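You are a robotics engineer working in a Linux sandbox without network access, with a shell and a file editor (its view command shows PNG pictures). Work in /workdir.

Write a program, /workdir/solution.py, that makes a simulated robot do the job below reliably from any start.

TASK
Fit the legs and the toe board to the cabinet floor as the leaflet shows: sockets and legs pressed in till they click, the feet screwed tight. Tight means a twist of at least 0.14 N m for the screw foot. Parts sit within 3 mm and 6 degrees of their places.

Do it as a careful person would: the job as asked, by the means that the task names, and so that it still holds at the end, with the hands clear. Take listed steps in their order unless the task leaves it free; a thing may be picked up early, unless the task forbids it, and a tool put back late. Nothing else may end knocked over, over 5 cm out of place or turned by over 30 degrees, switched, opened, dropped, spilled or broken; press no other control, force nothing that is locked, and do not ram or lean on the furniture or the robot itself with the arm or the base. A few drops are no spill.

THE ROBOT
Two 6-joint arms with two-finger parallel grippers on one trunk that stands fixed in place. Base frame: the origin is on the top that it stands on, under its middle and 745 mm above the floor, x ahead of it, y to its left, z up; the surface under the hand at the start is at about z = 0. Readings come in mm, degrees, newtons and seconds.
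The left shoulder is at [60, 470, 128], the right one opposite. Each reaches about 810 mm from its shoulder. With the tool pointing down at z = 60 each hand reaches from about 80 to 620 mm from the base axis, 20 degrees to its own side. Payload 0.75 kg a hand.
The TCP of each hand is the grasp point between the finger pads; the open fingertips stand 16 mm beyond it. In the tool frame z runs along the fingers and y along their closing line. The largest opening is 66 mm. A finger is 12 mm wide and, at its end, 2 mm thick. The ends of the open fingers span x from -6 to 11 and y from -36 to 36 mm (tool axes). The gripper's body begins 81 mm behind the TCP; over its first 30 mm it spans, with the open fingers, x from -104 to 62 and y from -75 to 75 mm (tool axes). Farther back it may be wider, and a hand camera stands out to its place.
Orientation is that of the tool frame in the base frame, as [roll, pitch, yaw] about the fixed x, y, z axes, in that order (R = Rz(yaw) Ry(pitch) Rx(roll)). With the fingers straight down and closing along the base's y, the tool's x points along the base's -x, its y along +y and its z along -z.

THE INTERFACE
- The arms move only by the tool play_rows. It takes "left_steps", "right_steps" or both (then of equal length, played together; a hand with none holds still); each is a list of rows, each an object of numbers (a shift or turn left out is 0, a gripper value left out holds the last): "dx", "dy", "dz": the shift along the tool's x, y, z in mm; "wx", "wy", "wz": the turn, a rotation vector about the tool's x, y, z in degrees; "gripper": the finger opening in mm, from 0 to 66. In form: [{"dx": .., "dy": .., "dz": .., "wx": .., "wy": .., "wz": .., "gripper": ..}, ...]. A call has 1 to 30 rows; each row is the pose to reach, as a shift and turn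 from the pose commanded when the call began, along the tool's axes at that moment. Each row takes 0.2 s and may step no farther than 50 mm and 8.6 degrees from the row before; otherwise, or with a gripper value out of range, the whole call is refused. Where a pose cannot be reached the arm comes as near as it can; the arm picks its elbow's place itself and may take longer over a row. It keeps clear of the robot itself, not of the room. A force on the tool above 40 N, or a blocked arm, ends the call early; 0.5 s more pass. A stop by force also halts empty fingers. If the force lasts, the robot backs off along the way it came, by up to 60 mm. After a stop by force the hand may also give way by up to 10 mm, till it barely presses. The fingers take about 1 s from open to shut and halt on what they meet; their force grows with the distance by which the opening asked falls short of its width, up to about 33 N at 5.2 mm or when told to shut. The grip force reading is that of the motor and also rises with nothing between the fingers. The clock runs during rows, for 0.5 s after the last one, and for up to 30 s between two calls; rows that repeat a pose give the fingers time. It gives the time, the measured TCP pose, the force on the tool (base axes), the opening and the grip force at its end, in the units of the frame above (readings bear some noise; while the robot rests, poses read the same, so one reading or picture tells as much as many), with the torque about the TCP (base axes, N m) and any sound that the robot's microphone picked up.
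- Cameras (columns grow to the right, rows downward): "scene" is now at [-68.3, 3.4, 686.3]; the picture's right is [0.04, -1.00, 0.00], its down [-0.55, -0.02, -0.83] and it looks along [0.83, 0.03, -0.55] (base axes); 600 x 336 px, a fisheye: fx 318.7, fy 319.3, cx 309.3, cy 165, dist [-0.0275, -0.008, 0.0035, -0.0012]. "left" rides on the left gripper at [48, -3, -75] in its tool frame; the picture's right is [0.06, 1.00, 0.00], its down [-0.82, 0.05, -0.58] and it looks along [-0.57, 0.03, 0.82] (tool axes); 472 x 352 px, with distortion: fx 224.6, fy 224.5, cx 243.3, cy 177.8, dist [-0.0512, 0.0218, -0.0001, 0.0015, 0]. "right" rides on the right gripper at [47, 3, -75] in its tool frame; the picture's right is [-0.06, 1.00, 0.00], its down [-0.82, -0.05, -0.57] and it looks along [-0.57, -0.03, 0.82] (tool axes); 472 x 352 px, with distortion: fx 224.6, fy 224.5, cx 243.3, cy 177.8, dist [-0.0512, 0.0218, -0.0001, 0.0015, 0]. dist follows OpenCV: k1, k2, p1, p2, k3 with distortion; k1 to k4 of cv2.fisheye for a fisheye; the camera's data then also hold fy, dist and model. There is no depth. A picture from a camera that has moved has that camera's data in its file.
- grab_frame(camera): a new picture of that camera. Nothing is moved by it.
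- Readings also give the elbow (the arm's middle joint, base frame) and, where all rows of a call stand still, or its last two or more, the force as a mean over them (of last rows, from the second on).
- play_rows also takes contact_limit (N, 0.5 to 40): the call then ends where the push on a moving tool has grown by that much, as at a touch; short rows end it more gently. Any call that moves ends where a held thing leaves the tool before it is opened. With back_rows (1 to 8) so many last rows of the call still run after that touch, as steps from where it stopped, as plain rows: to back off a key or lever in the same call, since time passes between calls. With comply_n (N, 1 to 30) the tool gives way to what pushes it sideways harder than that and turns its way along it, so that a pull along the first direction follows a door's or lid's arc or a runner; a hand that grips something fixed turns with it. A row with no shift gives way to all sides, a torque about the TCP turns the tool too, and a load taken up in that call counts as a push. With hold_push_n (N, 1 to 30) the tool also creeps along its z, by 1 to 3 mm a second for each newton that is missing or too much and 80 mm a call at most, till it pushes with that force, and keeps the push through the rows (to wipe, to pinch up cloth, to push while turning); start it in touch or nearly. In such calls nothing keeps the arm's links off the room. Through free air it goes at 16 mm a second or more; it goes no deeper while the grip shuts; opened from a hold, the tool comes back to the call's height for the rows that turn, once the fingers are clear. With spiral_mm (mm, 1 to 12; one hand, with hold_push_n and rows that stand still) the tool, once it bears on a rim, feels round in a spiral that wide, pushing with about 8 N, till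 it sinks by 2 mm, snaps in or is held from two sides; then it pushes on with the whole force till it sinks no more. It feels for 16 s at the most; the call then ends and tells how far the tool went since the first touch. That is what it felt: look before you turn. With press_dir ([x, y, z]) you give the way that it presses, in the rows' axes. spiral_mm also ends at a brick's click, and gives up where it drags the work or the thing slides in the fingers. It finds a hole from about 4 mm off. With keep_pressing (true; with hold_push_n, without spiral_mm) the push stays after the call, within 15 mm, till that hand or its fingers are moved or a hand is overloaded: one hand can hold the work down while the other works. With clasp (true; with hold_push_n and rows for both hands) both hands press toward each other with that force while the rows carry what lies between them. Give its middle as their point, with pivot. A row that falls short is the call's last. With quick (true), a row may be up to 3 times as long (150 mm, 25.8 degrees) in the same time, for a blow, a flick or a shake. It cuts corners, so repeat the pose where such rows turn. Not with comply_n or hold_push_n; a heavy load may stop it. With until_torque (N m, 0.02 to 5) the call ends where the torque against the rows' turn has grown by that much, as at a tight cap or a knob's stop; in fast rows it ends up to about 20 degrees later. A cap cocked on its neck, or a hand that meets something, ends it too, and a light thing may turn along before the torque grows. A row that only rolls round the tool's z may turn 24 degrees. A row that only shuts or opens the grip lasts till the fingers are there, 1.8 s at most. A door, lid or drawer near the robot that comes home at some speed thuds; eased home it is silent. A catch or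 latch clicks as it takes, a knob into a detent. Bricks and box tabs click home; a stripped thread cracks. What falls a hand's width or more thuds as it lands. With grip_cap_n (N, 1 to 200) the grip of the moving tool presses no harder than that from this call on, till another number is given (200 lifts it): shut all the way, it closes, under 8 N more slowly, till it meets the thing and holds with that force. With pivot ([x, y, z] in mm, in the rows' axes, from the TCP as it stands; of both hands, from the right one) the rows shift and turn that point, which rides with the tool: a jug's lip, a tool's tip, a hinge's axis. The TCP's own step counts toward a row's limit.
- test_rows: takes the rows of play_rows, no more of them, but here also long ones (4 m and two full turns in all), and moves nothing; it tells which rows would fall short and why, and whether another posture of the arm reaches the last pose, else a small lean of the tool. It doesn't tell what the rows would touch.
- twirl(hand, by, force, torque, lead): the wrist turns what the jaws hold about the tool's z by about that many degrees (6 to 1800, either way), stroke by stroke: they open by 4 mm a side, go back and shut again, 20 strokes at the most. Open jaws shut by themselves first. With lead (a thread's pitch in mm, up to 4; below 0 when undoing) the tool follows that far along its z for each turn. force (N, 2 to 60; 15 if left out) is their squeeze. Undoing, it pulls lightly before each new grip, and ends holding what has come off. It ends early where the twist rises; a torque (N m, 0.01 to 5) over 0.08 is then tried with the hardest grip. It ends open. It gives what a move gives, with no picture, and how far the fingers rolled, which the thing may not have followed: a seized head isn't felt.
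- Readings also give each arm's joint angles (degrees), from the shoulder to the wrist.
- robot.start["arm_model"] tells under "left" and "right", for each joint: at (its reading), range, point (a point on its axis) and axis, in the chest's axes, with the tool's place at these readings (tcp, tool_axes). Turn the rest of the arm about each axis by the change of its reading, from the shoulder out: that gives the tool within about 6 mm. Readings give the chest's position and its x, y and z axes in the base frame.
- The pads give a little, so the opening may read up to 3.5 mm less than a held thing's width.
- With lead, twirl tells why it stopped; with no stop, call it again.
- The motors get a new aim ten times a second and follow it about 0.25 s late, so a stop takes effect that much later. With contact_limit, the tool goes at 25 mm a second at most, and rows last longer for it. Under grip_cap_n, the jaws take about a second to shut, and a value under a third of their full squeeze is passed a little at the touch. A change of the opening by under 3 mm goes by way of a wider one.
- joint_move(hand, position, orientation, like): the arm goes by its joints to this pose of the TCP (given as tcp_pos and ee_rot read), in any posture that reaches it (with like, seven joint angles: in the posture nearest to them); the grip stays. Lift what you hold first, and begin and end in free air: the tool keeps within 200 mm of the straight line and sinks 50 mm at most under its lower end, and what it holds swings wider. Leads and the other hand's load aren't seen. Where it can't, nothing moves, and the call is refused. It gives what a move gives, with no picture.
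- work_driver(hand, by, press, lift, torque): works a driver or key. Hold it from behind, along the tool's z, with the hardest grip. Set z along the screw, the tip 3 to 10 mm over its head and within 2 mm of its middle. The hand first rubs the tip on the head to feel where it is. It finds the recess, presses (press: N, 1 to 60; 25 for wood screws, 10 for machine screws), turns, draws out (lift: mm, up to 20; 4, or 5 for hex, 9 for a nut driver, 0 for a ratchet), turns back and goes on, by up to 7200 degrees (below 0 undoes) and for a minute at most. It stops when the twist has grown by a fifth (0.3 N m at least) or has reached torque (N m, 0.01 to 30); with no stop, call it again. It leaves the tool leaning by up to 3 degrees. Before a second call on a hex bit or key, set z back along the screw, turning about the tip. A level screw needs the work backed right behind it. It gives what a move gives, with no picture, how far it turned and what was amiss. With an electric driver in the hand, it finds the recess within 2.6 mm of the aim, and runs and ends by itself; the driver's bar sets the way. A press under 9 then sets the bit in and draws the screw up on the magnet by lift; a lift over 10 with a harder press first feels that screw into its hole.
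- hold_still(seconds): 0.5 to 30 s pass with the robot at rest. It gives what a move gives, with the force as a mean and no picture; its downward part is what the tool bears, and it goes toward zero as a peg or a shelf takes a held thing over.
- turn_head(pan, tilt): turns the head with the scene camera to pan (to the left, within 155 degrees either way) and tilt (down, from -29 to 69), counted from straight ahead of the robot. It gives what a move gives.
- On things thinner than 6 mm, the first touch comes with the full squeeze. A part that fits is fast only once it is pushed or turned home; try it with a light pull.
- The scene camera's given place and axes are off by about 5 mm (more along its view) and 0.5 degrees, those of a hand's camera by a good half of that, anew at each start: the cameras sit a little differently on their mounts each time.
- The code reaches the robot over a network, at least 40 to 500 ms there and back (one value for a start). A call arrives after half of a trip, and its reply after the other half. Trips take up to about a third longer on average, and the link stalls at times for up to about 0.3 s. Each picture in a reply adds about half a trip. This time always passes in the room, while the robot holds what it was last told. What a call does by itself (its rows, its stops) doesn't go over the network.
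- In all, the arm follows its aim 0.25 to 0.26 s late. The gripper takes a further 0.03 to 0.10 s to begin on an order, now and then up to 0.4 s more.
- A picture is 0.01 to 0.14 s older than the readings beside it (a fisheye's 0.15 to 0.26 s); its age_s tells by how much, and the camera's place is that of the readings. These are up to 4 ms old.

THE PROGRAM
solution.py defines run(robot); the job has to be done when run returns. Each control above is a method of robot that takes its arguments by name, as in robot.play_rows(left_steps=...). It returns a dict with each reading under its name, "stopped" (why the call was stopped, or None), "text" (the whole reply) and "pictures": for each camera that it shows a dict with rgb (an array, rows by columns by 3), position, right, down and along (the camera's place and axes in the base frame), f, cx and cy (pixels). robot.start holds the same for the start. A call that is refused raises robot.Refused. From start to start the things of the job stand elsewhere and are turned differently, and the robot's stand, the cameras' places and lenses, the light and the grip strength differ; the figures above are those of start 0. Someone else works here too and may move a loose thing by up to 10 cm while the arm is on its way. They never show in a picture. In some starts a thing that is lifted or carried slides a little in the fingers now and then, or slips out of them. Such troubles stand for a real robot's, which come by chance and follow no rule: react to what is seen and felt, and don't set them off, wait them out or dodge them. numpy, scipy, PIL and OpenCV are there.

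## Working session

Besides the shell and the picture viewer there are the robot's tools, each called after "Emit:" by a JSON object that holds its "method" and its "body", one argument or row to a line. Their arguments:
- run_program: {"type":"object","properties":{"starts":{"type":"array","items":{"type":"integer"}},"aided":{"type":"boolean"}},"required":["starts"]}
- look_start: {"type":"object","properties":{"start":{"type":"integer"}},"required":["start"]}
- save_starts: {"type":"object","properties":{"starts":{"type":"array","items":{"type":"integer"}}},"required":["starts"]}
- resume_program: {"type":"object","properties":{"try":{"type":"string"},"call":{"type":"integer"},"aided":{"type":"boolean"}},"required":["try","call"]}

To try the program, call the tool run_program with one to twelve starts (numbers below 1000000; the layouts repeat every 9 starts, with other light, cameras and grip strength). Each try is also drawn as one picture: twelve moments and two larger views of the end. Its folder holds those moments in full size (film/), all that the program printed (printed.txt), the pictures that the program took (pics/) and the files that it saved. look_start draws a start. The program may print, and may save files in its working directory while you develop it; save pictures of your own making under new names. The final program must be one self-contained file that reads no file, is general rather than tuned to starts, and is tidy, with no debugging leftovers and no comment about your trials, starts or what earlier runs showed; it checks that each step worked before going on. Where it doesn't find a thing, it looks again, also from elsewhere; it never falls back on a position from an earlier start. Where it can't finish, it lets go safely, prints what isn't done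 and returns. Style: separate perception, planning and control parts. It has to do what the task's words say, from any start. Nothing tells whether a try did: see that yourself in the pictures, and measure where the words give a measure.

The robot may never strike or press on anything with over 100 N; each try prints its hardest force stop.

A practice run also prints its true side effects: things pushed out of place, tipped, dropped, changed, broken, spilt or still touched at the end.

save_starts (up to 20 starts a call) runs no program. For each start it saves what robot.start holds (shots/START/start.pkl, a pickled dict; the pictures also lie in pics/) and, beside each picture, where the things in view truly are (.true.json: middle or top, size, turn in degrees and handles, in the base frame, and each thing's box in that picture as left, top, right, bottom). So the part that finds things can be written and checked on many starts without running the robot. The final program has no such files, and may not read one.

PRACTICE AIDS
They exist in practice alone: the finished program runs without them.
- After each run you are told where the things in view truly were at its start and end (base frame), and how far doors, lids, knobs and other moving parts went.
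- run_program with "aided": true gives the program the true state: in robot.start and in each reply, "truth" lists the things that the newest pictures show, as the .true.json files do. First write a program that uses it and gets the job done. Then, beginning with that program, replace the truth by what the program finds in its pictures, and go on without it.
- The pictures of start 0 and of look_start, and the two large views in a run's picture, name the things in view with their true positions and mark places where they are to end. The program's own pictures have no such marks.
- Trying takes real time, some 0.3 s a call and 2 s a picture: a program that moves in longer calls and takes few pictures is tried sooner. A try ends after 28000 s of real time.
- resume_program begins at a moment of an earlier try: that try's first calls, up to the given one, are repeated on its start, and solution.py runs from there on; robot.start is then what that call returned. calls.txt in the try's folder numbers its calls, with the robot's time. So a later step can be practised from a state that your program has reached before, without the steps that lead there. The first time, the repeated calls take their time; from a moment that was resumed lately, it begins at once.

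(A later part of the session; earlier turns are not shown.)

```bash
cd /workdir; cat src/a_geom.py src/b_shapes.py src/c_view.py
```

```text
import contextlib
import itertools
import math
import typing

import cv2
import numpy as np
from scipy.spatial.transform import Rotation

# ======================================================================================
# Geometry (mm and radians unless a name says degrees; poses are 4 x 4 matrices)
# ======================================================================================

AHEAD, LEFT, UP = np.eye(3)


class Trouble(Exception):
    """A step did not go as planned."""


def unit(v):
    v = np.asarray(v, float)
    return v / np.maximum(np.linalg.norm(v, axis=-1, keepdims=True), 1e-12)


def rot(v):
    return cv2.Rodrigues(np.asarray(v, float).reshape(3))[0]


def rot_log(R):
    return Rotation.from_matrix(R).as_rotvec()


def rot_z(angle):
    return rot([0, 0, angle])


def pose(p=(0, 0, 0), R=None):
    T = np.eye(4)
    T[:3, 3] = p
    if R is not None:
        T[:3, :3] = R
    return T


def inverse(T):
    return pose(-T[:3, :3].T @ T[:3, 3], T[:3, :3].T)


def apply(T, points):
    return np.asarray(points, float) @ T[:3, :3].T + T[:3, 3]


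def shifted(T, shift):
    return pose(T[:3, 3] + shift, T[:3, :3])


def turned(T, R, about):
    """The pose T turned by R about a point."""
    return pose(about + R @ (T[:3, 3] - about), R @ T[:3, :3])


def nudged(T, twist):
    """The pose T shifted by twist[:3] and turned about its own origin by twist[3:]."""
    return pose(T[:3, 3] + twist[:3], rot(twist[3:]) @ T[:3, :3])


def gap(A, B):
    """The twist that takes B to A."""
    return np.r_[A[:3, 3] - B[:3, 3], rot_log(A[:3, :3] @ B[:3, :3].T)]


def yaw_of(T):
    return math.atan2(T[1, 0], T[0, 0])


def lean_of(T):
    return math.acos(min(1.0, T[2, 2]))


def wrap(angle, period=2 * math.pi):
    return (angle + period / 2) % period - period / 2


def swing(a, b):
    """The shortest turn that takes direction a to direction b."""
    axis = np.cross(unit(a), unit(b))
    return rot(unit(axis) * math.atan2(np.linalg.norm(axis), unit(a) @ unit(b)))


def spread(shift, degrees):
    """Standard deviations of a twist."""
    return np.r_[np.broadcast_to(shift, 3), np.radians(np.broadcast_to(degrees, 3))]


# ======================================================================================
# Perception: solids that can be drawn and matched against pictures
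# ======================================================================================

COLOURS = {
    "birch": (218, 182, 135), "beech": (170, 143, 110), "mat": (124, 104, 82), "bench": (190, 160, 120),
    "black": (62, 60, 60), "cavity": (44, 42, 41), "steel": (128, 126, 131), "brass": (180, 145, 72),
    "pad": (142, 138, 135), "white": (212, 207, 198), "blue": (90, 130, 190), "bore": (105, 75, 48),
    "card": (200, 195, 188),
}


def box_distance(excess):
    return np.linalg.norm(np.maximum(excess, 0), axis=-1) + np.minimum(excess.max(-1), 0)


class Lathe:
    """A solid of revolution about z. The outline is (radius, z, colour of the face that follows), anticlockwise."""

    def __init__(self, outline):
        self.r = np.array([o[0] for o in outline], float)
        self.z = np.array([o[1] for o in outline], float)
        normals = unit(np.c_[np.diff(self.z), -np.diff(self.r)])
        self.colour = np.array([COLOURS[o[2]] for o in outline[:-1]]) * (0.74 + 0.26 * normals[:, 1:])
        around = np.linspace(0, 2 * math.pi, 16, endpoint=False)
        self.walls = [(max(r0, r1), z0, z1) for r0, r1, z0, z1 in zip(self.r, self.r[1:], self.z, self.z[1:]) if z1 > z0]
        rims = {(r, z) for r, z0, z1 in self.walls for z in np.linspace(z0, z1, 2 + int((z1 - z0) / 25))}
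        self.skin = np.vstack([np.c_[r * np.cos(around), r * np.sin(around), z + 0 * around] for r, z in sorted(rims)])

    def distance(self, points):
        """Distance of the points from the solid, hollows counted as filled; below zero inside."""
        radius = np.hypot(points[..., 0], points[..., 1])
        return np.min([box_distance(np.stack([radius - r, np.abs(points[..., 2] - (z0 + z1) / 2) - (z1 - z0) / 2], -1))
                       for r, z0, z1 in self.walls], 0)

    def hit(self, eye, rays):
        """Distance along each ray to the solid, and the colour there."""
        r0, z0, dr, dz = self.r[:-1], self.z[:-1], np.diff(self.r), np.diff(self.z)
        flat = np.abs(dz) < 1e-9
        slope = dr / np.where(flat, 1, dz)
        up = np.where(np.abs(rays[:, 2:]) < 1e-9, 1e-9, rays[:, 2:])
        base = r0 + slope * (eye[2] - z0)
        a = (rays[:, :2] ** 2).sum(1)[:, None] - (slope * up) ** 2
        b = (rays[:, :2] @ eye[:2])[:, None] - base * slope * up
        disc = b * b - a * (eye[:2] @ eye[:2] - base ** 2)
        root = np.sqrt(np.maximum(disc, 0))
        best = np.full(a.shape, np.inf)
        for sign in (1, -1):
            t = (-b + sign * root) / np.where(np.abs(a) < 1e-12, 1e-12, a)
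            along = (eye[2] + t * up - z0) / np.where(flat, 1, dz)
            good = (disc > 0) & (t > 0) & (along >= 0) & (along <= 1) & ~flat
            best = np.where(good & (t < best), t, best)
        t = (z0 - eye[2]) / up
        along = (np.hypot(eye[0] + t * rays[:, :1], eye[1] + t * rays[:, 1:2]) - r0) / np.where(dr == 0, 1, dr)
        best = np.where(flat & (t > 0) & (along >= 0) & (along <= 1), t, best)
        return best.min(1), self.colour[best.argmin(1)]

    def edges(self, eye, step):
        """Points and tangents along the rims and the outline seen from the eye; step is the angle between points."""
        points, tangents = [], []
        distance, bearing = math.hypot(eye[0], eye[1]), math.atan2(eye[1], eye[0])
        pitch = step * max(40.0, math.hypot(distance, eye[2] - self.z.mean()))
        for r, z in zip(self.r, self.z):
            if r > 0:
                a = bearing + np.linspace(0, 2 * math.pi, int(np.clip(6.3 * r / pitch, 14, 60)), endpoint=False)
                points.append(np.c_[r * np.cos(a), r * np.sin(a), np.full(len(a), z)])
                tangents.append(np.c_[-np.sin(a), np.cos(a), 0 * a])
        for r0, r1, z0, z1 in zip(self.r, self.r[1:], self.z, self.z[1:]):
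            count = int(abs(z1 - z0) / pitch)
            cosine = (r0 + (r1 - r0) / (z1 - z0) * (eye[2] - z0)) / max(distance, 1e-6) if count else 1
            if abs(cosine) < 1:
                for a in (bearing + math.acos(cosine), bearing - math.acos(cosine)):
                    ends = np.array([[r * math.cos(a), r * math.sin(a), z] for r, z in ((r0, z0), (r1, z1))])
                    share = (np.arange(count)[:, None] + 0.5) / count
                    points.append(ends[0] + share * (ends[1] - ends[0]))
                    tangents.append(np.tile(unit(ends[1] - ends[0]), (count, 1)))
        return np.vstack(points), np.vstack(tangents)


class Block:
    """A box between two corners."""

    def __init__(self, low, high, colour):
        self.low, self.high = np.minimum(low, high).astype(float), np.maximum(low, high).astype(float)
        self.colour = np.array(COLOURS[colour], float)
        self.corners = np.array(list(itertools.product(*zip(self.low, self.high))))
        self.skin = np.array(list(itertools.product(*(np.linspace(a, b, 2 + int((b - a) / 25)) for a, b in zip(self.low, self.high)))))

    def distance(self, points):
        return box_distance(np.maximum(self.low - points, points - self.high))

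    def hit(self, eye, rays):
        rays = np.where(np.abs(rays) < 1e-9, 1e-9, rays)
        a, b = (self.low - eye) / rays, (self.high - eye) / rays
        enter = np.minimum(a, b)
        near, far = enter.max(1), np.maximum(a, b).min(1)
        shade = np.where(enter.argmax(1) == 2, 1.0, 0.74)
        return np.where((near <= far) & (near > 0), near, np.inf), self.colour * shade[:, None]

    def edges(self, eye, step):
        points, tangents = [], []
        for i, j in itertools.combinations(range(8), 2):
            if i ^ j in (1, 2, 4):
                line = line_points(self.corners[i], self.corners[j], eye, step)
                points.append(line)
                tangents.append(np.tile(unit(self.corners[j] - self.corners[i]), (len(line), 1)))
        return np.vstack(points), np.vstack(tangents)


def line_points(a, b, eye, step):
    """Points between a and b that lie evenly apart as seen from the eye."""
    share = np.linspace(0, 1, 25)
    seen = unit(a + share[:, None] * (b - a) - eye)
    arc = np.r_[0, np.cumsum(np.linalg.norm(np.diff(seen, axis=0), axis=1))]
    count = int(arc[-1] / step + 0.3)
    return a + np.interp((np.arange(count) + 0.5) / max(count, 1) * arc[-1], arc, share)[:, None] * (b - a)


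class Placed:
    """A solid that is shifted and turned."""

    def __init__(self, solid, p, R=None):
        self.solid, self.T, self.back = solid, pose(p, R), inverse(pose(p, R))
        self.skin = apply(self.T, solid.skin)

    def distance(self, points):
        return self.solid.distance(apply(self.back, points))

    def hit(self, eye, rays):
        return self.solid.hit(apply(self.back, eye), rays @ self.T[:3, :3])

    def edges(self, eye, step):
        points, tangents = self.solid.edges(apply(self.back, eye), step)
        return apply(self.T, points), tangents @ self.back[:3, :3]


class Shape:
    """The solids of a thing, in its own frame."""

    def __init__(self, *solids):
        self.solids, self.skin = solids, np.vstack([solid.skin for solid in solids])
        self.low, self.high = self.skin.min(0), self.skin.max(0)
        self.middle, self.reach = (self.low + self.high) / 2, np.linalg.norm(self.high - self.low) / 2


class Thing:
    """A shape at a pose. doubt holds the pose's standard deviations, support how much of it a picture last showed."""

    def __init__(self, kind, shape, T, doubt=None):
        self.kind, self.shape, self.T, self.support = kind, shape, T, 0.0
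        self.doubt = np.zeros(6) if doubt is None else doubt

    @property
    def p(self):
        return self.T[:3, 3]

    @property
    def middle(self):
        return apply(self.T, self.shape.middle)

    @property
    def skin(self):
        return apply(self.T, self.shape.skin)

    def distance(self, points):
        own = apply(inverse(self.T), points)
        return np.min([solid.distance(own) for solid in self.shape.solids], 0)


def cast(things, eye, rays):
    """Distance, colour and index of the thing that each ray meets first."""
    depth, colour, index = np.full(len(rays), np.inf), np.zeros((len(rays), 3)), np.full(len(rays), -1)
    for number, thing in enumerate(things):
        to_middle = thing.middle - eye
        near = np.flatnonzero(to_middle @ to_middle - np.maximum(rays @ to_middle, 0) ** 2 < thing.shape.reach ** 2)
        if len(near):
            own_eye, own_rays = apply(inverse(thing.T), eye), rays[near] @ thing.T[:3, :3]
            for solid in thing.shape.solids:
                t, c = solid.hit(own_eye, own_rays)
                first = t < depth[near]
                depth[near[first]], colour[near[first]], index[near[first]] = t[first], c[first], number
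    return depth, colour, index


# ======================================================================================
# Perception: pictures, and fitting poses to the edges in them
# ======================================================================================

VIVID = 2.0 * np.eye(3) - 1.0 / 3  # counts hue double against brightness, which shade changes more


class View:
    """A picture with its lens. T is the camera's pose; mask marks the pixels that the own fingers hide."""

    def __init__(self, picture):
        self.rgb = cv2.GaussianBlur(np.asarray(picture["rgb"], np.float32), (0, 0), 0.6)
        self.height, self.width = self.rgb.shape[:2]
        self.K = np.array([[picture["f"], 0, picture["cx"] - 0.5], [0, picture["fy"], picture["cy"] - 0.5], [0, 0, 1.0]])
        self.dist = np.array(picture["dist"], float)
        self.fisheye = picture["model"] == "fisheye"
        axes = np.array([picture["right"], picture["down"], picture["along"]], float).T
        self.T = pose(picture["position"], Rotation.from_matrix(axes).as_matrix())
        self.mask = np.zeros((self.height, self.width), bool)

    def pixels(self, local):
        """Pixels of points given in the camera's frame; those behind it land outside the picture."""
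        xy = local[..., :2] / np.maximum(local[..., 2:], 1e-3)
        r2, d = np.minimum((xy ** 2).sum(-1), 6.0), self.dist
        if self.fisheye:
            r = np.sqrt(r2) + 1e-9
            a = np.arctan(r)
            xy = xy * (a * (1 + d[0] * a ** 2 + d[1] * a ** 4 + d[2] * a ** 6 + d[3] * a ** 8) / r)[..., None]
        else:
            x, y = np.clip(xy[..., 0], -3, 3), np.clip(xy[..., 1], -3, 3)
            skew = np.stack([2 * d[2] * x * y + d[3] * (r2 + 2 * x * x), d[2] * (r2 + 2 * y * y) + 2 * d[3] * x * y], -1)
            xy = xy * (1 + d[0] * r2 + d[1] * r2 ** 2 + d[4] * r2 ** 3)[..., None] + skew
        return np.clip(xy * np.diag(self.K)[:2] + self.K[:2, 2], -1e4, 1e4)

    def project(self, points):
        return self.pixels(apply(inverse(self.T), points))

    def rays(self, uv):
        undistort = cv2.fisheye.undistortPoints if self.fisheye else cv2.undistortPoints
        xy = undistort(np.asarray(uv, float).reshape(-1, 1, 2), self.K, self.dist).reshape(-1, 2)
        return unit(np.c_[xy, np.ones(len(xy))]) @ self.T[:3, :3].T

    def on_plane(self, uv, z):
        rays = self.rays(uv)
        return self.T[:3, 3] + rays * ((z - self.T[2, 3]) / rays[:, 2:])

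    def shows(self, uv, margin=3):
        u, v = uv[..., 0], uv[..., 1]
        inside = (u >= margin) & (v >= margin) & (u <= self.width - 1 - margin) & (v <= self.height - 1 - margin)
        return inside & ~self.mask[np.where(inside, v + 0.5, 0).astype(int), np.where(inside, u + 0.5, 0).astype(int)]

    def hide(self, middles, radii):
        """Masks what lies behind some balls."""
        mask = self.mask.astype(np.uint8)
        sizes = 1.15 * self.K[0, 0] * radii / np.maximum(np.linalg.norm(middles - self.T[:3, 3], axis=1), radii)
        for uv, size in zip(self.project(middles), sizes):
            cv2.circle(mask, tuple(uv.round().astype(int).tolist()), int(size + 3), 1, -1)
        self.mask = mask > 0

    def sample(self, uv):
        """Colours at an array of pixels of any shape."""
        flat = np.asarray(uv, np.float32).reshape(-1, 2)
        grid = np.resize(flat, (len(flat) // 1024 + 1, 1024, 2))
        colours = cv2.remap(self.rgb, grid[..., 0], grid[..., 1], cv2.INTER_LINEAR, borderMode=cv2.BORDER_REPLICATE)
        return colours.reshape(-1, 3)[:len(flat)].reshape(uv.shape[:-1] + (3,))


class Edges:
    """Points on the visible edges of things, with the change of colour that is expected across each."""

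    SPACING = 4.5

    def __init__(self, view, things, wanted=None):
        eye, step = view.T[:3, 3], self.SPACING / view.K[0, 0]
        local, tangents, owner = [np.zeros((0, 3))], [np.zeros((0, 3))], [np.zeros(0, int)]
        for number, thing in enumerate(things):
            if thing.kind != "backdrop" and (wanted is None or thing in wanted):
                own_eye = apply(inverse(thing.T), eye)
                for solid in thing.shape.solids:
                    p, t = solid.edges(own_eye, step)
                    local.append(p), tangents.append(t), owner.append(np.full(len(p), number))
        self.things = things
        self.local, self.tangent, self.owner = np.vstack(local), np.vstack(tangents), np.concatenate(owner)
        self.contrast = np.zeros((len(self.owner), 3))
        self.keep(view.shows(view.project(self.points())))
        if len(self.owner):
            offset = self.points() - eye
            self.keep(cast(things, eye, unit(offset))[0] > np.linalg.norm(offset, axis=1) - 0.7)
        if len(self.owner):
            uv, normal = self.in_picture(view)
            sides = []
            for side in (1.2, -1.2):
                _, colour, index = cast(things, eye, view.rays(uv + side * normal))
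                sides.append(np.where(index[:, None] < 0, np.nan, colour))
            dark = np.fmin(sides[0].max(1), sides[1].max(1)) < 60
            room = np.where(dark[:, None], 130.0, np.fmin(*sides))
            self.contrast = np.nan_to_num(np.where(np.isnan(sides[0]), room, sides[0])
                                          - np.where(np.isnan(sides[1]), room, sides[1])) @ VIVID
            self.keep(np.linalg.norm(self.contrast, axis=1) > 35)

    def keep(self, chosen):
        self.local, self.tangent = self.local[chosen], self.tangent[chosen]
        self.owner, self.contrast = self.owner[chosen], self.contrast[chosen]

    def points(self, local=None):
        poses = np.array([thing.T for thing in self.things])[self.owner]
        return np.einsum("nij,nj->ni", poses[:, :3, :3], self.local if local is None else local) + poses[:, :3, 3]

    def in_picture(self, view):
        """The points' pixels, and unit normals to the edges there."""
        uv = view.project(self.points())
        along = unit(view.project(self.points(self.local + 0.05 * self.tangent)) - uv)
        return uv, np.c_[-along[:, 1], along[:, 0]]

    def strength(self, view, uv, normal, chosen=slice(None)):
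        """How well the picture's change of colour at uv (... x points x 2) agrees with the expected one, 0 to 1."""
        change = (view.sample(uv + normal) - view.sample(uv - normal)) @ VIVID
        size = np.linalg.norm(self.contrast[chosen], axis=1)
        agree = np.maximum((change * self.contrast[chosen]).sum(-1) / size, 0)
        agree *= (agree / (np.linalg.norm(change, axis=-1) + 1e-6)) ** 2
        return agree / (agree + 8 + 0.15 * size) * view.shows(uv, 1)

    def seek(self, view, reach):
        """For each point the offset along its normal to the likeliest edge within reach, and a weight for it."""
        uv, normal = self.in_picture(view)
        offsets = np.arange(-reach - 1, reach + 1.01, 0.5)
        s = self.strength(view, uv + offsets[:, None, None] * normal, normal)
        peak = (s[1:-1] >= s[:-2]) & (s[1:-1] > s[2:]) & (s[:-2] > 0) & (s[2:] > 0)
        best = (peak * s[1:-1] * np.exp(-0.5 * (offsets[1:-1, None] / (0.8 * reach + 0.5)) ** 2)).argmax(0)
        n = np.arange(len(uv))
        before, top, after = s[best, n], s[best + 1, n], s[best + 2, n]
        fine = 0.25 * (before - after) / np.minimum(before - 2 * top + after, -1e-6)
        weight = peak[best, n] * np.clip((top - 0.15) / 0.35, 0, 1)
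        return uv, normal, offsets[best + 1] + np.clip(fine, -0.5, 0.5), weight


class Fit:
    """Moves the camera and the free things, each within its doubt, till the model's edges lie on the picture's."""

    PIXEL_NOISE = 1.6

    def __init__(self, view, things, camera_cov=None, free=(), wanted=None, pivot=None):
        self.view, self.things, self.free, self.wanted = view, things, list(free), wanted
        self.pivot = view.T[:3, 3].copy() if pivot is None else pivot
        self.rig = inverse(pose(self.pivot)) @ view.T
        self.priors = [pose(self.pivot)] + [thing.T for thing in self.free]
        self.cov = np.diag(np.concatenate([np.zeros(6)] + [thing.doubt ** 2 for thing in self.free]) + 1e-12)
        if camera_cov is not None:
            self.cov[:6, :6] += camera_cov
        self.prior_info = np.linalg.inv(self.cov)
        self.info = np.zeros_like(self.cov)
        self.state = np.zeros(len(self.cov))
        self.edges, self.matched = None, None

    def put(self, state):
        self.state = state
        self.view.T = nudged(self.priors[0], state[:6]) @ self.rig
        for k, thing in enumerate(self.free, 1):
            thing.T = nudged(self.priors[k], state[6 * k:6 * k + 6])

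    def slopes(self, uv, normal):
        """How far each edge point moves along its normal for a change of each unknown."""
        points = self.edges.points()
        push = np.stack([((self.view.project(points + 0.02 * axis) - uv) * normal).sum(1) / 0.02 for axis in np.eye(3)], 1)
        J = np.zeros((len(uv), len(self.state)))
        J[:, :6] = -np.c_[push, np.cross(points - self.pivot - self.state[:3], push)]
        for k, thing in enumerate(self.free, 1):
            own = self.edges.owner == self.things.index(thing)
            J[own, 6 * k:6 * k + 6] = np.c_[push[own], np.cross(points[own] - thing.p, push[own])]
        return J

    def refine(self, reaches):
        for reach in reaches:
            uv, normal, offset, weight = self.edges.seek(self.view, reach)
            J, change, scale = self.slopes(uv, normal), np.zeros(len(self.state)), 0.45 + 0.22 * reach
            for scale in (2.5 * scale, 1.5 * scale, scale, scale):
                w = weight / (1 + ((offset - J @ change) / scale) ** 2) ** 2 / max(self.PIXEL_NOISE, 1.5 * scale) ** 2
                self.info = J.T @ (J * w[:, None])
                change = np.linalg.solve(self.info + self.prior_info, J.T @ (w * offset) - self.prior_info @ self.state)
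            self.matched = weight * (np.abs(offset - J @ change) < 1.1)
            self.put(self.state + change)

    def scout(self, count):
        """The best of many states drawn within the doubts, best first."""
        uv, normal = self.edges.in_picture(self.view)
        chosen = np.linspace(0, len(uv) - 1, min(len(uv), 220)).astype(int)
        J = self.slopes(uv, normal)[chosen]
        offsets = np.arange(-60.0, 61.0)
        table = self.edges.strength(self.view, uv[chosen] + offsets[:, None, None] * normal[chosen], normal[chosen], chosen)
        table = cv2.GaussianBlur(cv2.dilate(table.astype(np.float32), np.ones((3, 1))), (1, 0), sigmaX=1, sigmaY=1.5)
        random, root = np.random.default_rng(0), np.linalg.cholesky(self.cov)
        draws = random.normal(size=(count, len(root))) * random.uniform(0.3, 1.3, (count, 1))
        for width in (0.35, 0.2, 0.1, 0.05):
            moves = np.clip(draws @ root.T @ J.T + 60.5, 0, 120).astype(int)
            score = table[moves, np.arange(len(chosen))].mean(1) - 0.002 * (draws ** 2).sum(1)
            best = draws[np.argsort(-score)[:count // 25]]
            draws = np.repeat(best, 25, 0) + random.normal(size=(25 * len(best), len(root))) * width
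        picks = [best[0]]
        for draw in best[1:]:
            if len(picks) < 3 and all(np.abs(J @ root @ (draw - pick)).mean() > 2 for pick in picks):
                picks.append(draw)
        return [self.state + root @ pick for pick in picks]

    def solve(self, draws=0):
        self.edges = Edges(self.view, self.things, self.wanted)
        self.matched = np.zeros(len(self.edges.owner))
        if len(self.matched) < 8:
            return self
        first, results = self.edges, []
        for start in [self.state] + (self.scout(draws) if draws else []):
            self.put(start)
            self.edges = first
            self.refine((6, 4, 3))
            results.append((self.matched.mean() - 0.002 * self.state @ self.prior_info @ self.state, self.state))
        self.put(max(results, key=lambda result: result[0])[1])
        self.edges = Edges(self.view, self.things, self.wanted)
        self.matched = np.zeros(len(self.edges.owner))
        if len(self.matched) >= 8:
            self.refine((3, 2, 1.5))
            self.cov = np.linalg.inv(self.info + self.prior_info)
        return self

    def found(self, thing=None):
        """For each expected edge point, of one thing or of all, how surely it was found."""
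        return self.matched if thing is None else self.matched[self.edges.owner == self.things.index(thing)]

    def support(self, thing=None):
        """The share of the expected edge points that were found, counting less where they are few."""
        return self.found(thing).sum() / (len(self.found(thing)) + 10)
```

```bash
cd /workdir; cat src/d_kit.py src/e_search.py
```

```text
# ======================================================================================
# Perception: the shapes of the kit, of its jig and of the fingers
# ======================================================================================

SOCKET_HEIGHT, SOCKET_FLOOR, PEG = 26.0, 4.0, 11.0
LEG_HEIGHT, HEAD, STEM = 67.5, 14.2, 19.0
RING, CHANNEL_X, CHANNEL_FLOOR, CHANNEL_DROP = 12.0, -44.0, -23.0, 26.0
BOARD_LENGTH, BOARD_HEIGHT, PANEL_THICKNESS = 305.0, 80.0, 18.0

# The origin of a part lies on its axis, in the face that it rests on once it is fitted.
SHAPES = {
    "socket": Shape(Lathe([(0, -PEG, "black"), (6.8, -PEG, "black"), (6.8, 0, "black"), (25.9, 0, "black"),
                           (25.9, 3.3, "black"), (21, 4, "black"), (21, SOCKET_HEIGHT, "black"),
                           (17.2, SOCKET_HEIGHT, "cavity"), (17.2, SOCKET_FLOOR, "cavity"), (0, SOCKET_FLOOR, "cavity")])),
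    "leg": Shape(Lathe([(0, 0, "steel"), (16, 0, "steel"), (16, 60.2, "brass"), (16, LEG_HEIGHT, "brass"),
                        (12.3, LEG_HEIGHT, "cavity"), (12.3, 30, "cavity"), (0, 30, "cavity")])),
    "foot": Shape(Lathe([(0, -STEM, "black"), (10.5, -STEM, "black"), (10.5, 0, "black"), (23.6, 0, "black"),
                         (23.6, 11.5, "black"), (22.2, 13.8, "black"), (16, HEAD, "pad"), (0, HEAD, "pad")])),
    "clip": Shape(Lathe([(16.7, 0, "white"), (21.5, 0, "white"), (21.5, RING, "white"), (16.7, RING, "white"),
                         (16.7, 0, "white")]),
                  Block((-34, -8, 0), (-19, 8, RING), "white"),
                  Block((-37.2, -15, -CHANNEL_DROP), (-34, 15, RING), "white"),
                  Block((-53.5, -15, -CHANNEL_DROP), (-50.6, 15, RING), "white"),
                  Block((-50.6, -15, -CHANNEL_DROP), (-37.2, 15, CHANNEL_FLOOR), "white")),
    "board": Shape(Block((-6, -BOARD_LENGTH / 2, 0), (6, BOARD_LENGTH / 2, BOARD_HEIGHT), "white")),
    "easel": Shape(Block((-96, -210, 0), (96, 210, 2), "card"),
                   Placed(Block((-2, -210, 4), (2, 210, 305), "white"), (96, 0, 0), rot([0, -0.514, 0]))),
}

# The panel's origin is the middle of its top; its -x side bears the blue label.
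HOLES = [(-45.0, 105.0), (-45.0, -105.0), (85.0, 105.0), (85.0, -105.0)]
LABEL_X, LABEL_LENGTH = -111.0, 200.0
MAT_TOP, BENCH_TOP = -PANEL_THICKNESS, -30.0
PANEL = Shape(Block((-125, -152.5, MAT_TOP), (125, 152.5, 0), "birch"),
              Block((LABEL_X - 9, -LABEL_LENGTH / 2, 0), (LABEL_X + 9, LABEL_LENGTH / 2, 0.05), "blue"),
              Block((-125.01, -152.5, MAT_TOP), (-125, 152.5, 0), "white"),
              *[Placed(Lathe([(7.4, 0, "bore"), (7.4, 0.05, "bore"), (0, 0.05, "bore")]), (x, y, 0)) for x, y in HOLES])
POST = Lathe([(19.5, MAT_TOP, "beech"), (19.5, 8, "beech"), (15.5, 8, "beech"), (15.5, 13, "beech"), (0, 13, "beech")])
JIG = {
    "mat": Shape(Block((-166, -399.5, BENCH_TOP), (167, 399.5, MAT_TOP), "mat")),
    "stops": Shape(*[Block((x * 134, y * 153, MAT_TOP), (x * 91, y * 163, -8), "beech") for x in (-1, 1) for y in (-1, 1)],
                   *[Block((-134, y * 153, MAT_TOP), (-125.7, y * 118, -8), "beech") for y in (-1, 1)]),
    "tray": Shape(Block((0, -335, MAT_TOP), (145, -190, -5), "beech")),
    "rack": Shape(Block((-140, 268, MAT_TOP), (140, 308, 2), "beech")),
    "posts": Shape(Placed(POST, (-65, -220, 0)), Placed(POST, (-65, -305, 0))),
    "holders": Shape(*[Block((x * 122, 365 + y * 6.5, MAT_TOP), (x * 98, 365 + y * 16, -4), "beech")
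                       for x in (-1, 1) for y in (-1, 1)]),
    "backdrop": Shape(Block((-450, -650, BENCH_TOP - 20), (210, 530, BENCH_TOP), "bench")),
}

# One finger as the hand camera sees it, in tool axes with y counted from the pad. Its first four sides are true edges.
FINGER = np.array([(-19.8, 5.15, -34.4), (-1.5, 0, 16), (8.4, 0, 16), (8.4, 2.1, 16), (16, 18.3, -21.4), (22, 22, -34),
                   (26, 30, -40), (26, 70, -40), (-40, 70, -70), (-32, 7, -70)])


def finger_lines(opening, sides, count=12):
    """Points along the first sides of both fingers' outlines, in tool axes, and the sides' directions."""
    ends = FINGER + [0, opening / 2, 0]
    runs = (np.roll(ends, -1, 0) - ends)[sides]
    points = ends[sides, None] + (np.arange(count)[:, None] + 0.5) / count * runs[:, None]
    runs = np.broadcast_to(unit(runs)[:, None], points.shape)
    return [(points.reshape(-1, 3) * [1, y, 1], runs.reshape(-1, 3) * [y, 1, y]) for y in (1, -1)]


def mask_fingers(view, mount, opening):
    mask = np.zeros(view.mask.shape, np.uint8)
    for points, _ in finger_lines(opening, slice(None)):
        cv2.fillPoly(mask, [np.round(view.pixels(apply(inverse(mount), points))).astype(np.int32)], 1)
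    view.mask = cv2.dilate(mask, np.ones((7, 7), np.uint8)) > 0


def fit_mount(views, mount):
    """The hand camera's pose on the tool, from the fingers' edges in (view, opening) pairs."""
    prior, state = np.diag(spread(3.0, 0.3) ** -2), np.zeros(6)
    for reach in (24, 16, 10, 6, 3, 2):
        rows, misses, offsets = [], [], np.arange(-reach, reach + 0.1, 0.25)
        for view, opening in views:
            points, runs = map(np.vstack, zip(*finger_lines(opening, [0, 1, 3])))
            def project(p, twist=state):
                return view.pixels(apply(inverse(nudged(mount, twist)), p))
            uv = project(points)
            along = unit(project(points + 0.05 * runs) - uv)
            normal = np.c_[along[:, 1], -along[:, 0]]
            inner, outer = (view.sample(uv + (offsets[:, None, None] + d) * normal).mean(-1) for d in (-1, 1))
            rise = (outer - inner) * (inner < 130)
            good = (rise.max(0) > 14) & (rise.argmax(0) % (len(offsets) - 1) > 0)
            rows.append(np.stack([((project(points, state + d) - uv) * normal).sum(1) / 1e-4 for d in 1e-4 * np.eye(6)], 1)[good])
            misses.append(offsets[rise.argmax(0)][good])
        J, miss, change = np.vstack(rows), np.concatenate(misses), np.zeros(6)
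        for scale in (reach, reach / 2, reach / 4, reach / 4):
            weight = 0.5 / (1 + ((miss - J @ change) / scale) ** 2) ** 2
            change = np.linalg.solve(J.T @ (J * weight[:, None]) + prior, J.T @ (weight * miss) - prior @ state)
        state = state + change
    return nudged(mount, state)


# ======================================================================================
# Perception: finding the panel, and parts whose place is not known
# ======================================================================================

ROUND = ("socket", "leg", "foot")
SEEN = 0.33  # the share of its edges that a thing must show

# How a part can rest on a flat top, as (pitch, roll) in degrees; it is supplied in the first way.
RESTS = {
    "socket": [(0, 0), (30, 0), (102, 0), (180, 0)],
    "leg": [(0, 0), (90, 0), (180, 0)],
    "foot": [(0, 0), (55, 0), (90, 0), (180, 0)],
    "clip": [(25, 0), (180, 0), (-90, 0), (0, 90), (0, -90)],
    "board": [(0, 0), (90, 0)],
    "easel": [(0, 0)],
}
# What holds a part upright in the jig, and the height of the part's origin over its top.
NESTS = {"socket": ("tray", 0.0), "foot": ("rack", 2.0), "clip": ("posts", -5.0)}


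def jig_at(T):
    return [Thing("panel", PANEL, T)] + [Thing(name, shape, T) for name, shape in JIG.items()]


def attitude(rest, yaw=0.0):
    return Rotation.from_euler("xyz", [math.radians(rest[1]), math.radians(rest[0]), yaw]).as_matrix()


def stand_height(kind, R):
    """The height of the origin of a part that rests on a flat top, turned by R."""
    return -(SHAPES[kind].skin @ R[2]).min()


def on_end(kind, T):
    """Whether a part at T looks the same however it is turned about the vertical."""
    return kind in ROUND and abs(T[2, 2]) > 0.99


def resting_doubt(kind, T, shift):
    """The doubt of a part that rests on something at T."""
    return spread((shift, shift, 0.4), (0, 0, 0 if on_end(kind, T) else 5))


def tops_under(jig, xy):
    """Height of the jig or bench at these places, and the number of the thing that is met there."""
    eye = np.r_[xy.mean(0), 1e6]
    rays = unit(np.c_[xy, np.zeros(len(xy))] - eye)
    depth, _, index = cast(jig, eye, rays)
    return eye[2] + rays[:, 2] * depth, index


def find_panel(view):
    """The panel's pose, level on the bench, from its blue label and the edges round it. The view is aligned to it."""
    warmth = tones(view.rgb)[..., 0]
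    blue = (warmth < np.median(warmth) - 4.2) & ~view.mask
    tape = cv2.morphologyEx(blue.astype(np.uint8), cv2.MORPH_CLOSE, np.ones((5, 15)))
    count, patches = cv2.connectedComponents(tape)
    stated, fits = view.T, []
    for number in range(1, count):
        view.T = stated
        spots = view.on_plane(np.argwhere(patches == number)[:, ::-1], -BENCH_TOP)[:, :2]
        middle, size, angle = cv2.minAreaRect(spots.astype(np.float32))
        if abs(max(size) - LABEL_LENGTH) < 50 and min(size) < 50:
            for yaw in np.radians(angle + 90 * (size[0] > size[1]) + np.array([0, 180])):
                view.T = stated
                T = pose((*middle, -BENCH_TOP), rot_z(yaw)) @ pose((-LABEL_X, 0, 0))
                loose = np.diag(spread((8, 10, 4), (0.7, 0.7, 2.5)) ** 2)
                fit = Fit(view, jig_at(T), loose, pivot=np.r_[middle, -BENCH_TOP]).solve(3000)
                fits.append((fit.support(), inverse(view.T) @ T))
    support, seen = max(fits, key=lambda fit: fit[0], default=(0, None))
    view.T = stated
    if support < 0.5:
        return None
    T = stated @ seen
    T = pose(view.on_plane(view.project(T[None, :3, 3]), -BENCH_TOP)[0], rot_z(yaw_of(T)))
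    view.T = T @ inverse(seen)
    return T


def refit(view, things, thing, starts=()):
    """Fits a thing to the edges in a well placed view, from its pose and from other starts."""
    before, others, trials = thing.T, [other for other in things if other is not thing], []
    for start in (before, *starts):
        thing.T = start
        fit = Fit(view, others + [thing], free=[thing], wanted=[thing]).solve(2000)
        trials.append(((fit.found() - SEEN).sum(), fit.support(), thing.T))
    _, thing.support, T = max(trials, key=lambda trial: trial[0])
    thing.T = T if thing.support > SEEN else before


def second_opinion(fit, thing, doubt, starts):
    """Unless a fit leaves no question about a thing, tries it more widely and keeps what is clearly better."""
    thing.support = fit.support(thing)
    if thing.support < 0.75:
        other = Thing(thing.kind, thing.shape, thing.T, doubt)
        refit(fit.view, [known for known in fit.things if known is not thing], other, starts)
        if other.support > thing.support + 0.08:
            thing.T, thing.support = other.T, other.support


def tones(rgb):
    """Warmth and lightness of colours, each in units of what the light may change."""
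    level = np.log(rgb + 10.0)
    return np.stack([(level[..., 0] - level[..., 2]) / 0.13, level.mean(-1) / 0.4], -1)


class Finder:
    """Tries parts in all their resting poses where a picture is greyer or lighter than the drawing of the known things."""

    def __init__(self, view, jig, known):
        self.view, self.jig, self.things, self.eye = view, jig, jig + known, view.T[:3, 3]
        self.stride = 1 if view.fisheye else 2
        u, v = np.meshgrid(np.arange(0, view.width, self.stride), np.arange(0, view.height, self.stride))
        self.rays, self.size = view.rays(np.stack([u, v], -1)), u.shape
        picture = view.rgb[v, u].reshape(-1, 3)
        self.depth, colour, _ = cast(self.things, self.eye, self.rays)
        self.usable = np.isfinite(self.depth) & ~view.mask[v, u].ravel()
        self.trust = np.c_[np.clip((256 - picture.max(1)) / 12, 0.25, 1), np.ones(len(picture))]
        self.seen, drawn = tones(picture), tones(colour)
        if self.usable.any():
            self.seen -= np.median((self.seen - drawn)[self.usable], 0)
        self.misfit = self.loss(slice(None), drawn)
        odd = ((drawn - self.seen)[:, 0] * self.trust[:, 0] > 1.3) | ((self.seen - drawn)[:, 1] > 1.3)
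        self.odd = cv2.blur((odd & self.usable).reshape(self.size).astype(np.float32), (7, 7)).ravel() > 0.25

    def loss(self, cells, expected):
        return np.log1p((((self.seen[cells] - expected) * self.trust[cells]) ** 2).sum(-1))

    def cells(self, points):
        uv = self.view.project(points)
        inside = self.view.shows(uv, self.stride)
        u, v = np.moveaxis(np.where(inside[..., None], uv / self.stride + 0.5, 0).astype(int), -1, 0)
        return v * self.size[1] + u, inside

    def rate(self, kind, R, places):
        """How much better the picture is explained by a part at each of some close places: in all, and by area."""
        thing = Thing(kind, SHAPES[kind], pose(places.mean(0), R))
        toward = thing.middle - self.eye
        across = unit(np.cross(toward, self.view.T[:3, 0]))
        grid = np.linspace(-1, 1, 24) * thing.shape.reach
        rays = unit(toward + grid[:, None, None] * across + grid[:, None] * unit(np.cross(toward, across))).reshape(-1, 3)
        depth, colour, index = cast([thing], self.eye, rays)
        blur = 1.2 * np.linalg.norm(toward) / self.view.K[0, 0] / (grid[1] - grid[0])
        mixed = cv2.GaussianBlur(np.c_[colour, index == 0].reshape(24, 24, 4), (0, 0), blur).reshape(-1, 4)[index == 0]
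        points = (self.eye + rays[index == 0] * depth[index == 0, None] - thing.p) + places[:, None]
        cells, inside = self.cells(points)
        shown = inside & self.usable[cells] & (self.depth[cells] > np.linalg.norm(points - self.eye, axis=-1) - 2)
        gain = ((self.misfit[cells] - self.loss(cells, tones(mixed[:, :3] / mixed[:, 3:]))) * shown).sum(1)
        return gain * (grid[1] - grid[0]) ** 2, gain / max(points.shape[1], 1)

    def polished(self, kind, T):
        """The best pose near T."""
        around = np.array(list(itertools.product((-1, 0, 1), (-1, 0, 1), (0,)))) * SHAPES[kind].reach
        for share in (0.07, 0.04, 0.02, 0.01):
            trials = []
            for turn in (0,) if on_end(kind, T) else (-1.5 * share, 0, 1.5 * share):
                U = turned(T, rot_z(turn), apply(T, SHAPES[kind].middle))
                places = U[:3, 3] + share * around
                trials += zip(self.rate(kind, U[:3, :3], places)[0], (pose(p, U[:3, :3]) for p in places))
            T = max(trials, key=lambda trial: trial[0])[1]
        return T

    def guesses(self, kind, rests, area):
        """The best poses of a kind of part in each tile of the area, which is (low x and y, high x and y)."""
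        shape, found = SHAPES[kind], {}
        xy = np.stack(np.meshgrid(*(np.arange(a, b, shape.reach / 8) for a, b in zip(*area))), -1).reshape(-1, 2)
        tops, under = tops_under(self.jig, xy)
        names = np.array([thing.kind for thing in self.jig] + ["floor"])[under]
        nest, nested = NESTS.get(kind, ("", 0.0))
        flat = np.isin(names, ("panel", "mat", "tray", "rack", "backdrop"))
        ways = [(rest, flat, stand_height(kind, attitude(rest))) for rest in rests] + [((0, 0), names == nest, nested)]
        for rest, allowed, height in ways:
            for yaw in [0] if on_end(kind, attitude(rest)) else np.radians(np.arange(0, 360, 20 if shape.reach < 100 else 10)):
                R = attitude(rest, yaw)
                places = np.c_[xy, tops + height][allowed]
                cells, inside = self.cells(places + R @ shape.middle)
                places = places[inside & self.odd[cells]]
                tiles = np.round(places / [1.6 * shape.reach, 1.6 * shape.reach, 6]) @ [1, 1e3, 1e6]
                for tile in np.unique(tiles):
                    gain = self.rate(kind, R, places[tiles == tile])[0]
                    p = places[tiles == tile][gain.argmax()]
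                    key = (rest, *np.round(p / (0.8 * shape.reach)))
                    if gain.max() > found.get(key, (0,))[0]:
                        found[key] = (gain.max(), pose(p, R))
        return [T for _, T in sorted(found.values(), key=lambda guess: -guess[0])]

    def rating(self, kind, T):
        return tuple(value[0] for value in self.rate(kind, T[:3, :3], T[None, :3, 3]))

    def merit(self, thing):
        return self.rating(thing.kind, thing.T)[0] * (1 + thing.support)

    def sharpened(self, kind, T):
        """The part at about T with its edges fitted, end for end if that explains the picture better."""
        shape = SHAPES[kind]
        starts = [T] if on_end(kind, T) else [T, turned(T, rot_z(math.pi), apply(T, shape.middle))]
        trials = [Thing(kind, shape, U, resting_doubt(kind, T, max(4, shape.reach / 7))) for U in (T, *starts)]
        for thing in trials[1:]:
            refit(self.view, self.things, thing)
        return max(trials, key=self.merit)

    def confirmed(self, things):
        """Takes in and gives those of the things that the picture does not speak against."""
        kept = [thing for thing in things if self.rating(thing.kind, thing.T)[1] > -0.1]
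        for thing in kept:
            self.take(thing)
        return kept

    def take(self, thing):
        """Adds a thing to the known ones."""
        depth, colour, _ = cast([thing], self.eye, self.rays)
        cells = np.flatnonzero(depth < self.depth)
        self.depth[cells] = depth[cells]
        self.misfit[cells] = np.minimum(self.misfit[cells], self.loss(cells, tones(colour[cells])))
        self.things.append(thing)

    def find(self, wanted, area, seats=None):
        """Up to so many things of each wanted kind that stand as supplied.

        With seats, which are (kind, pose) pairs, also things that sit in one of these or have fallen over.
        """
        guesses, found = [(kind, T) for kind, T in seats or () if kind in wanted], []
        for kind, count in wanted.items():
            rests = RESTS[kind] if seats is not None else [] if kind in NESTS else RESTS[kind][:1]
            guesses += [(kind, self.polished(kind, T)) for T in self.guesses(kind, rests, area)[:8 + 4 * count]]
        queue = [self.sharpened(kind, T) for kind, T in guesses if self.rating(kind, T)[1] > 0.1]
        while queue:
            thing = max(queue, key=self.merit)
            queue.remove(thing)
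            if self.rating(thing.kind, thing.T)[1] > 0.15:
                found.append(thing)
                self.take(thing)
                full = sum(other.kind == thing.kind for other in found) == wanted[thing.kind]
                queue = [other for other in queue
                         if not (full and other.kind == thing.kind) and thing.distance(other.skin).min() > -8]
        return found
```

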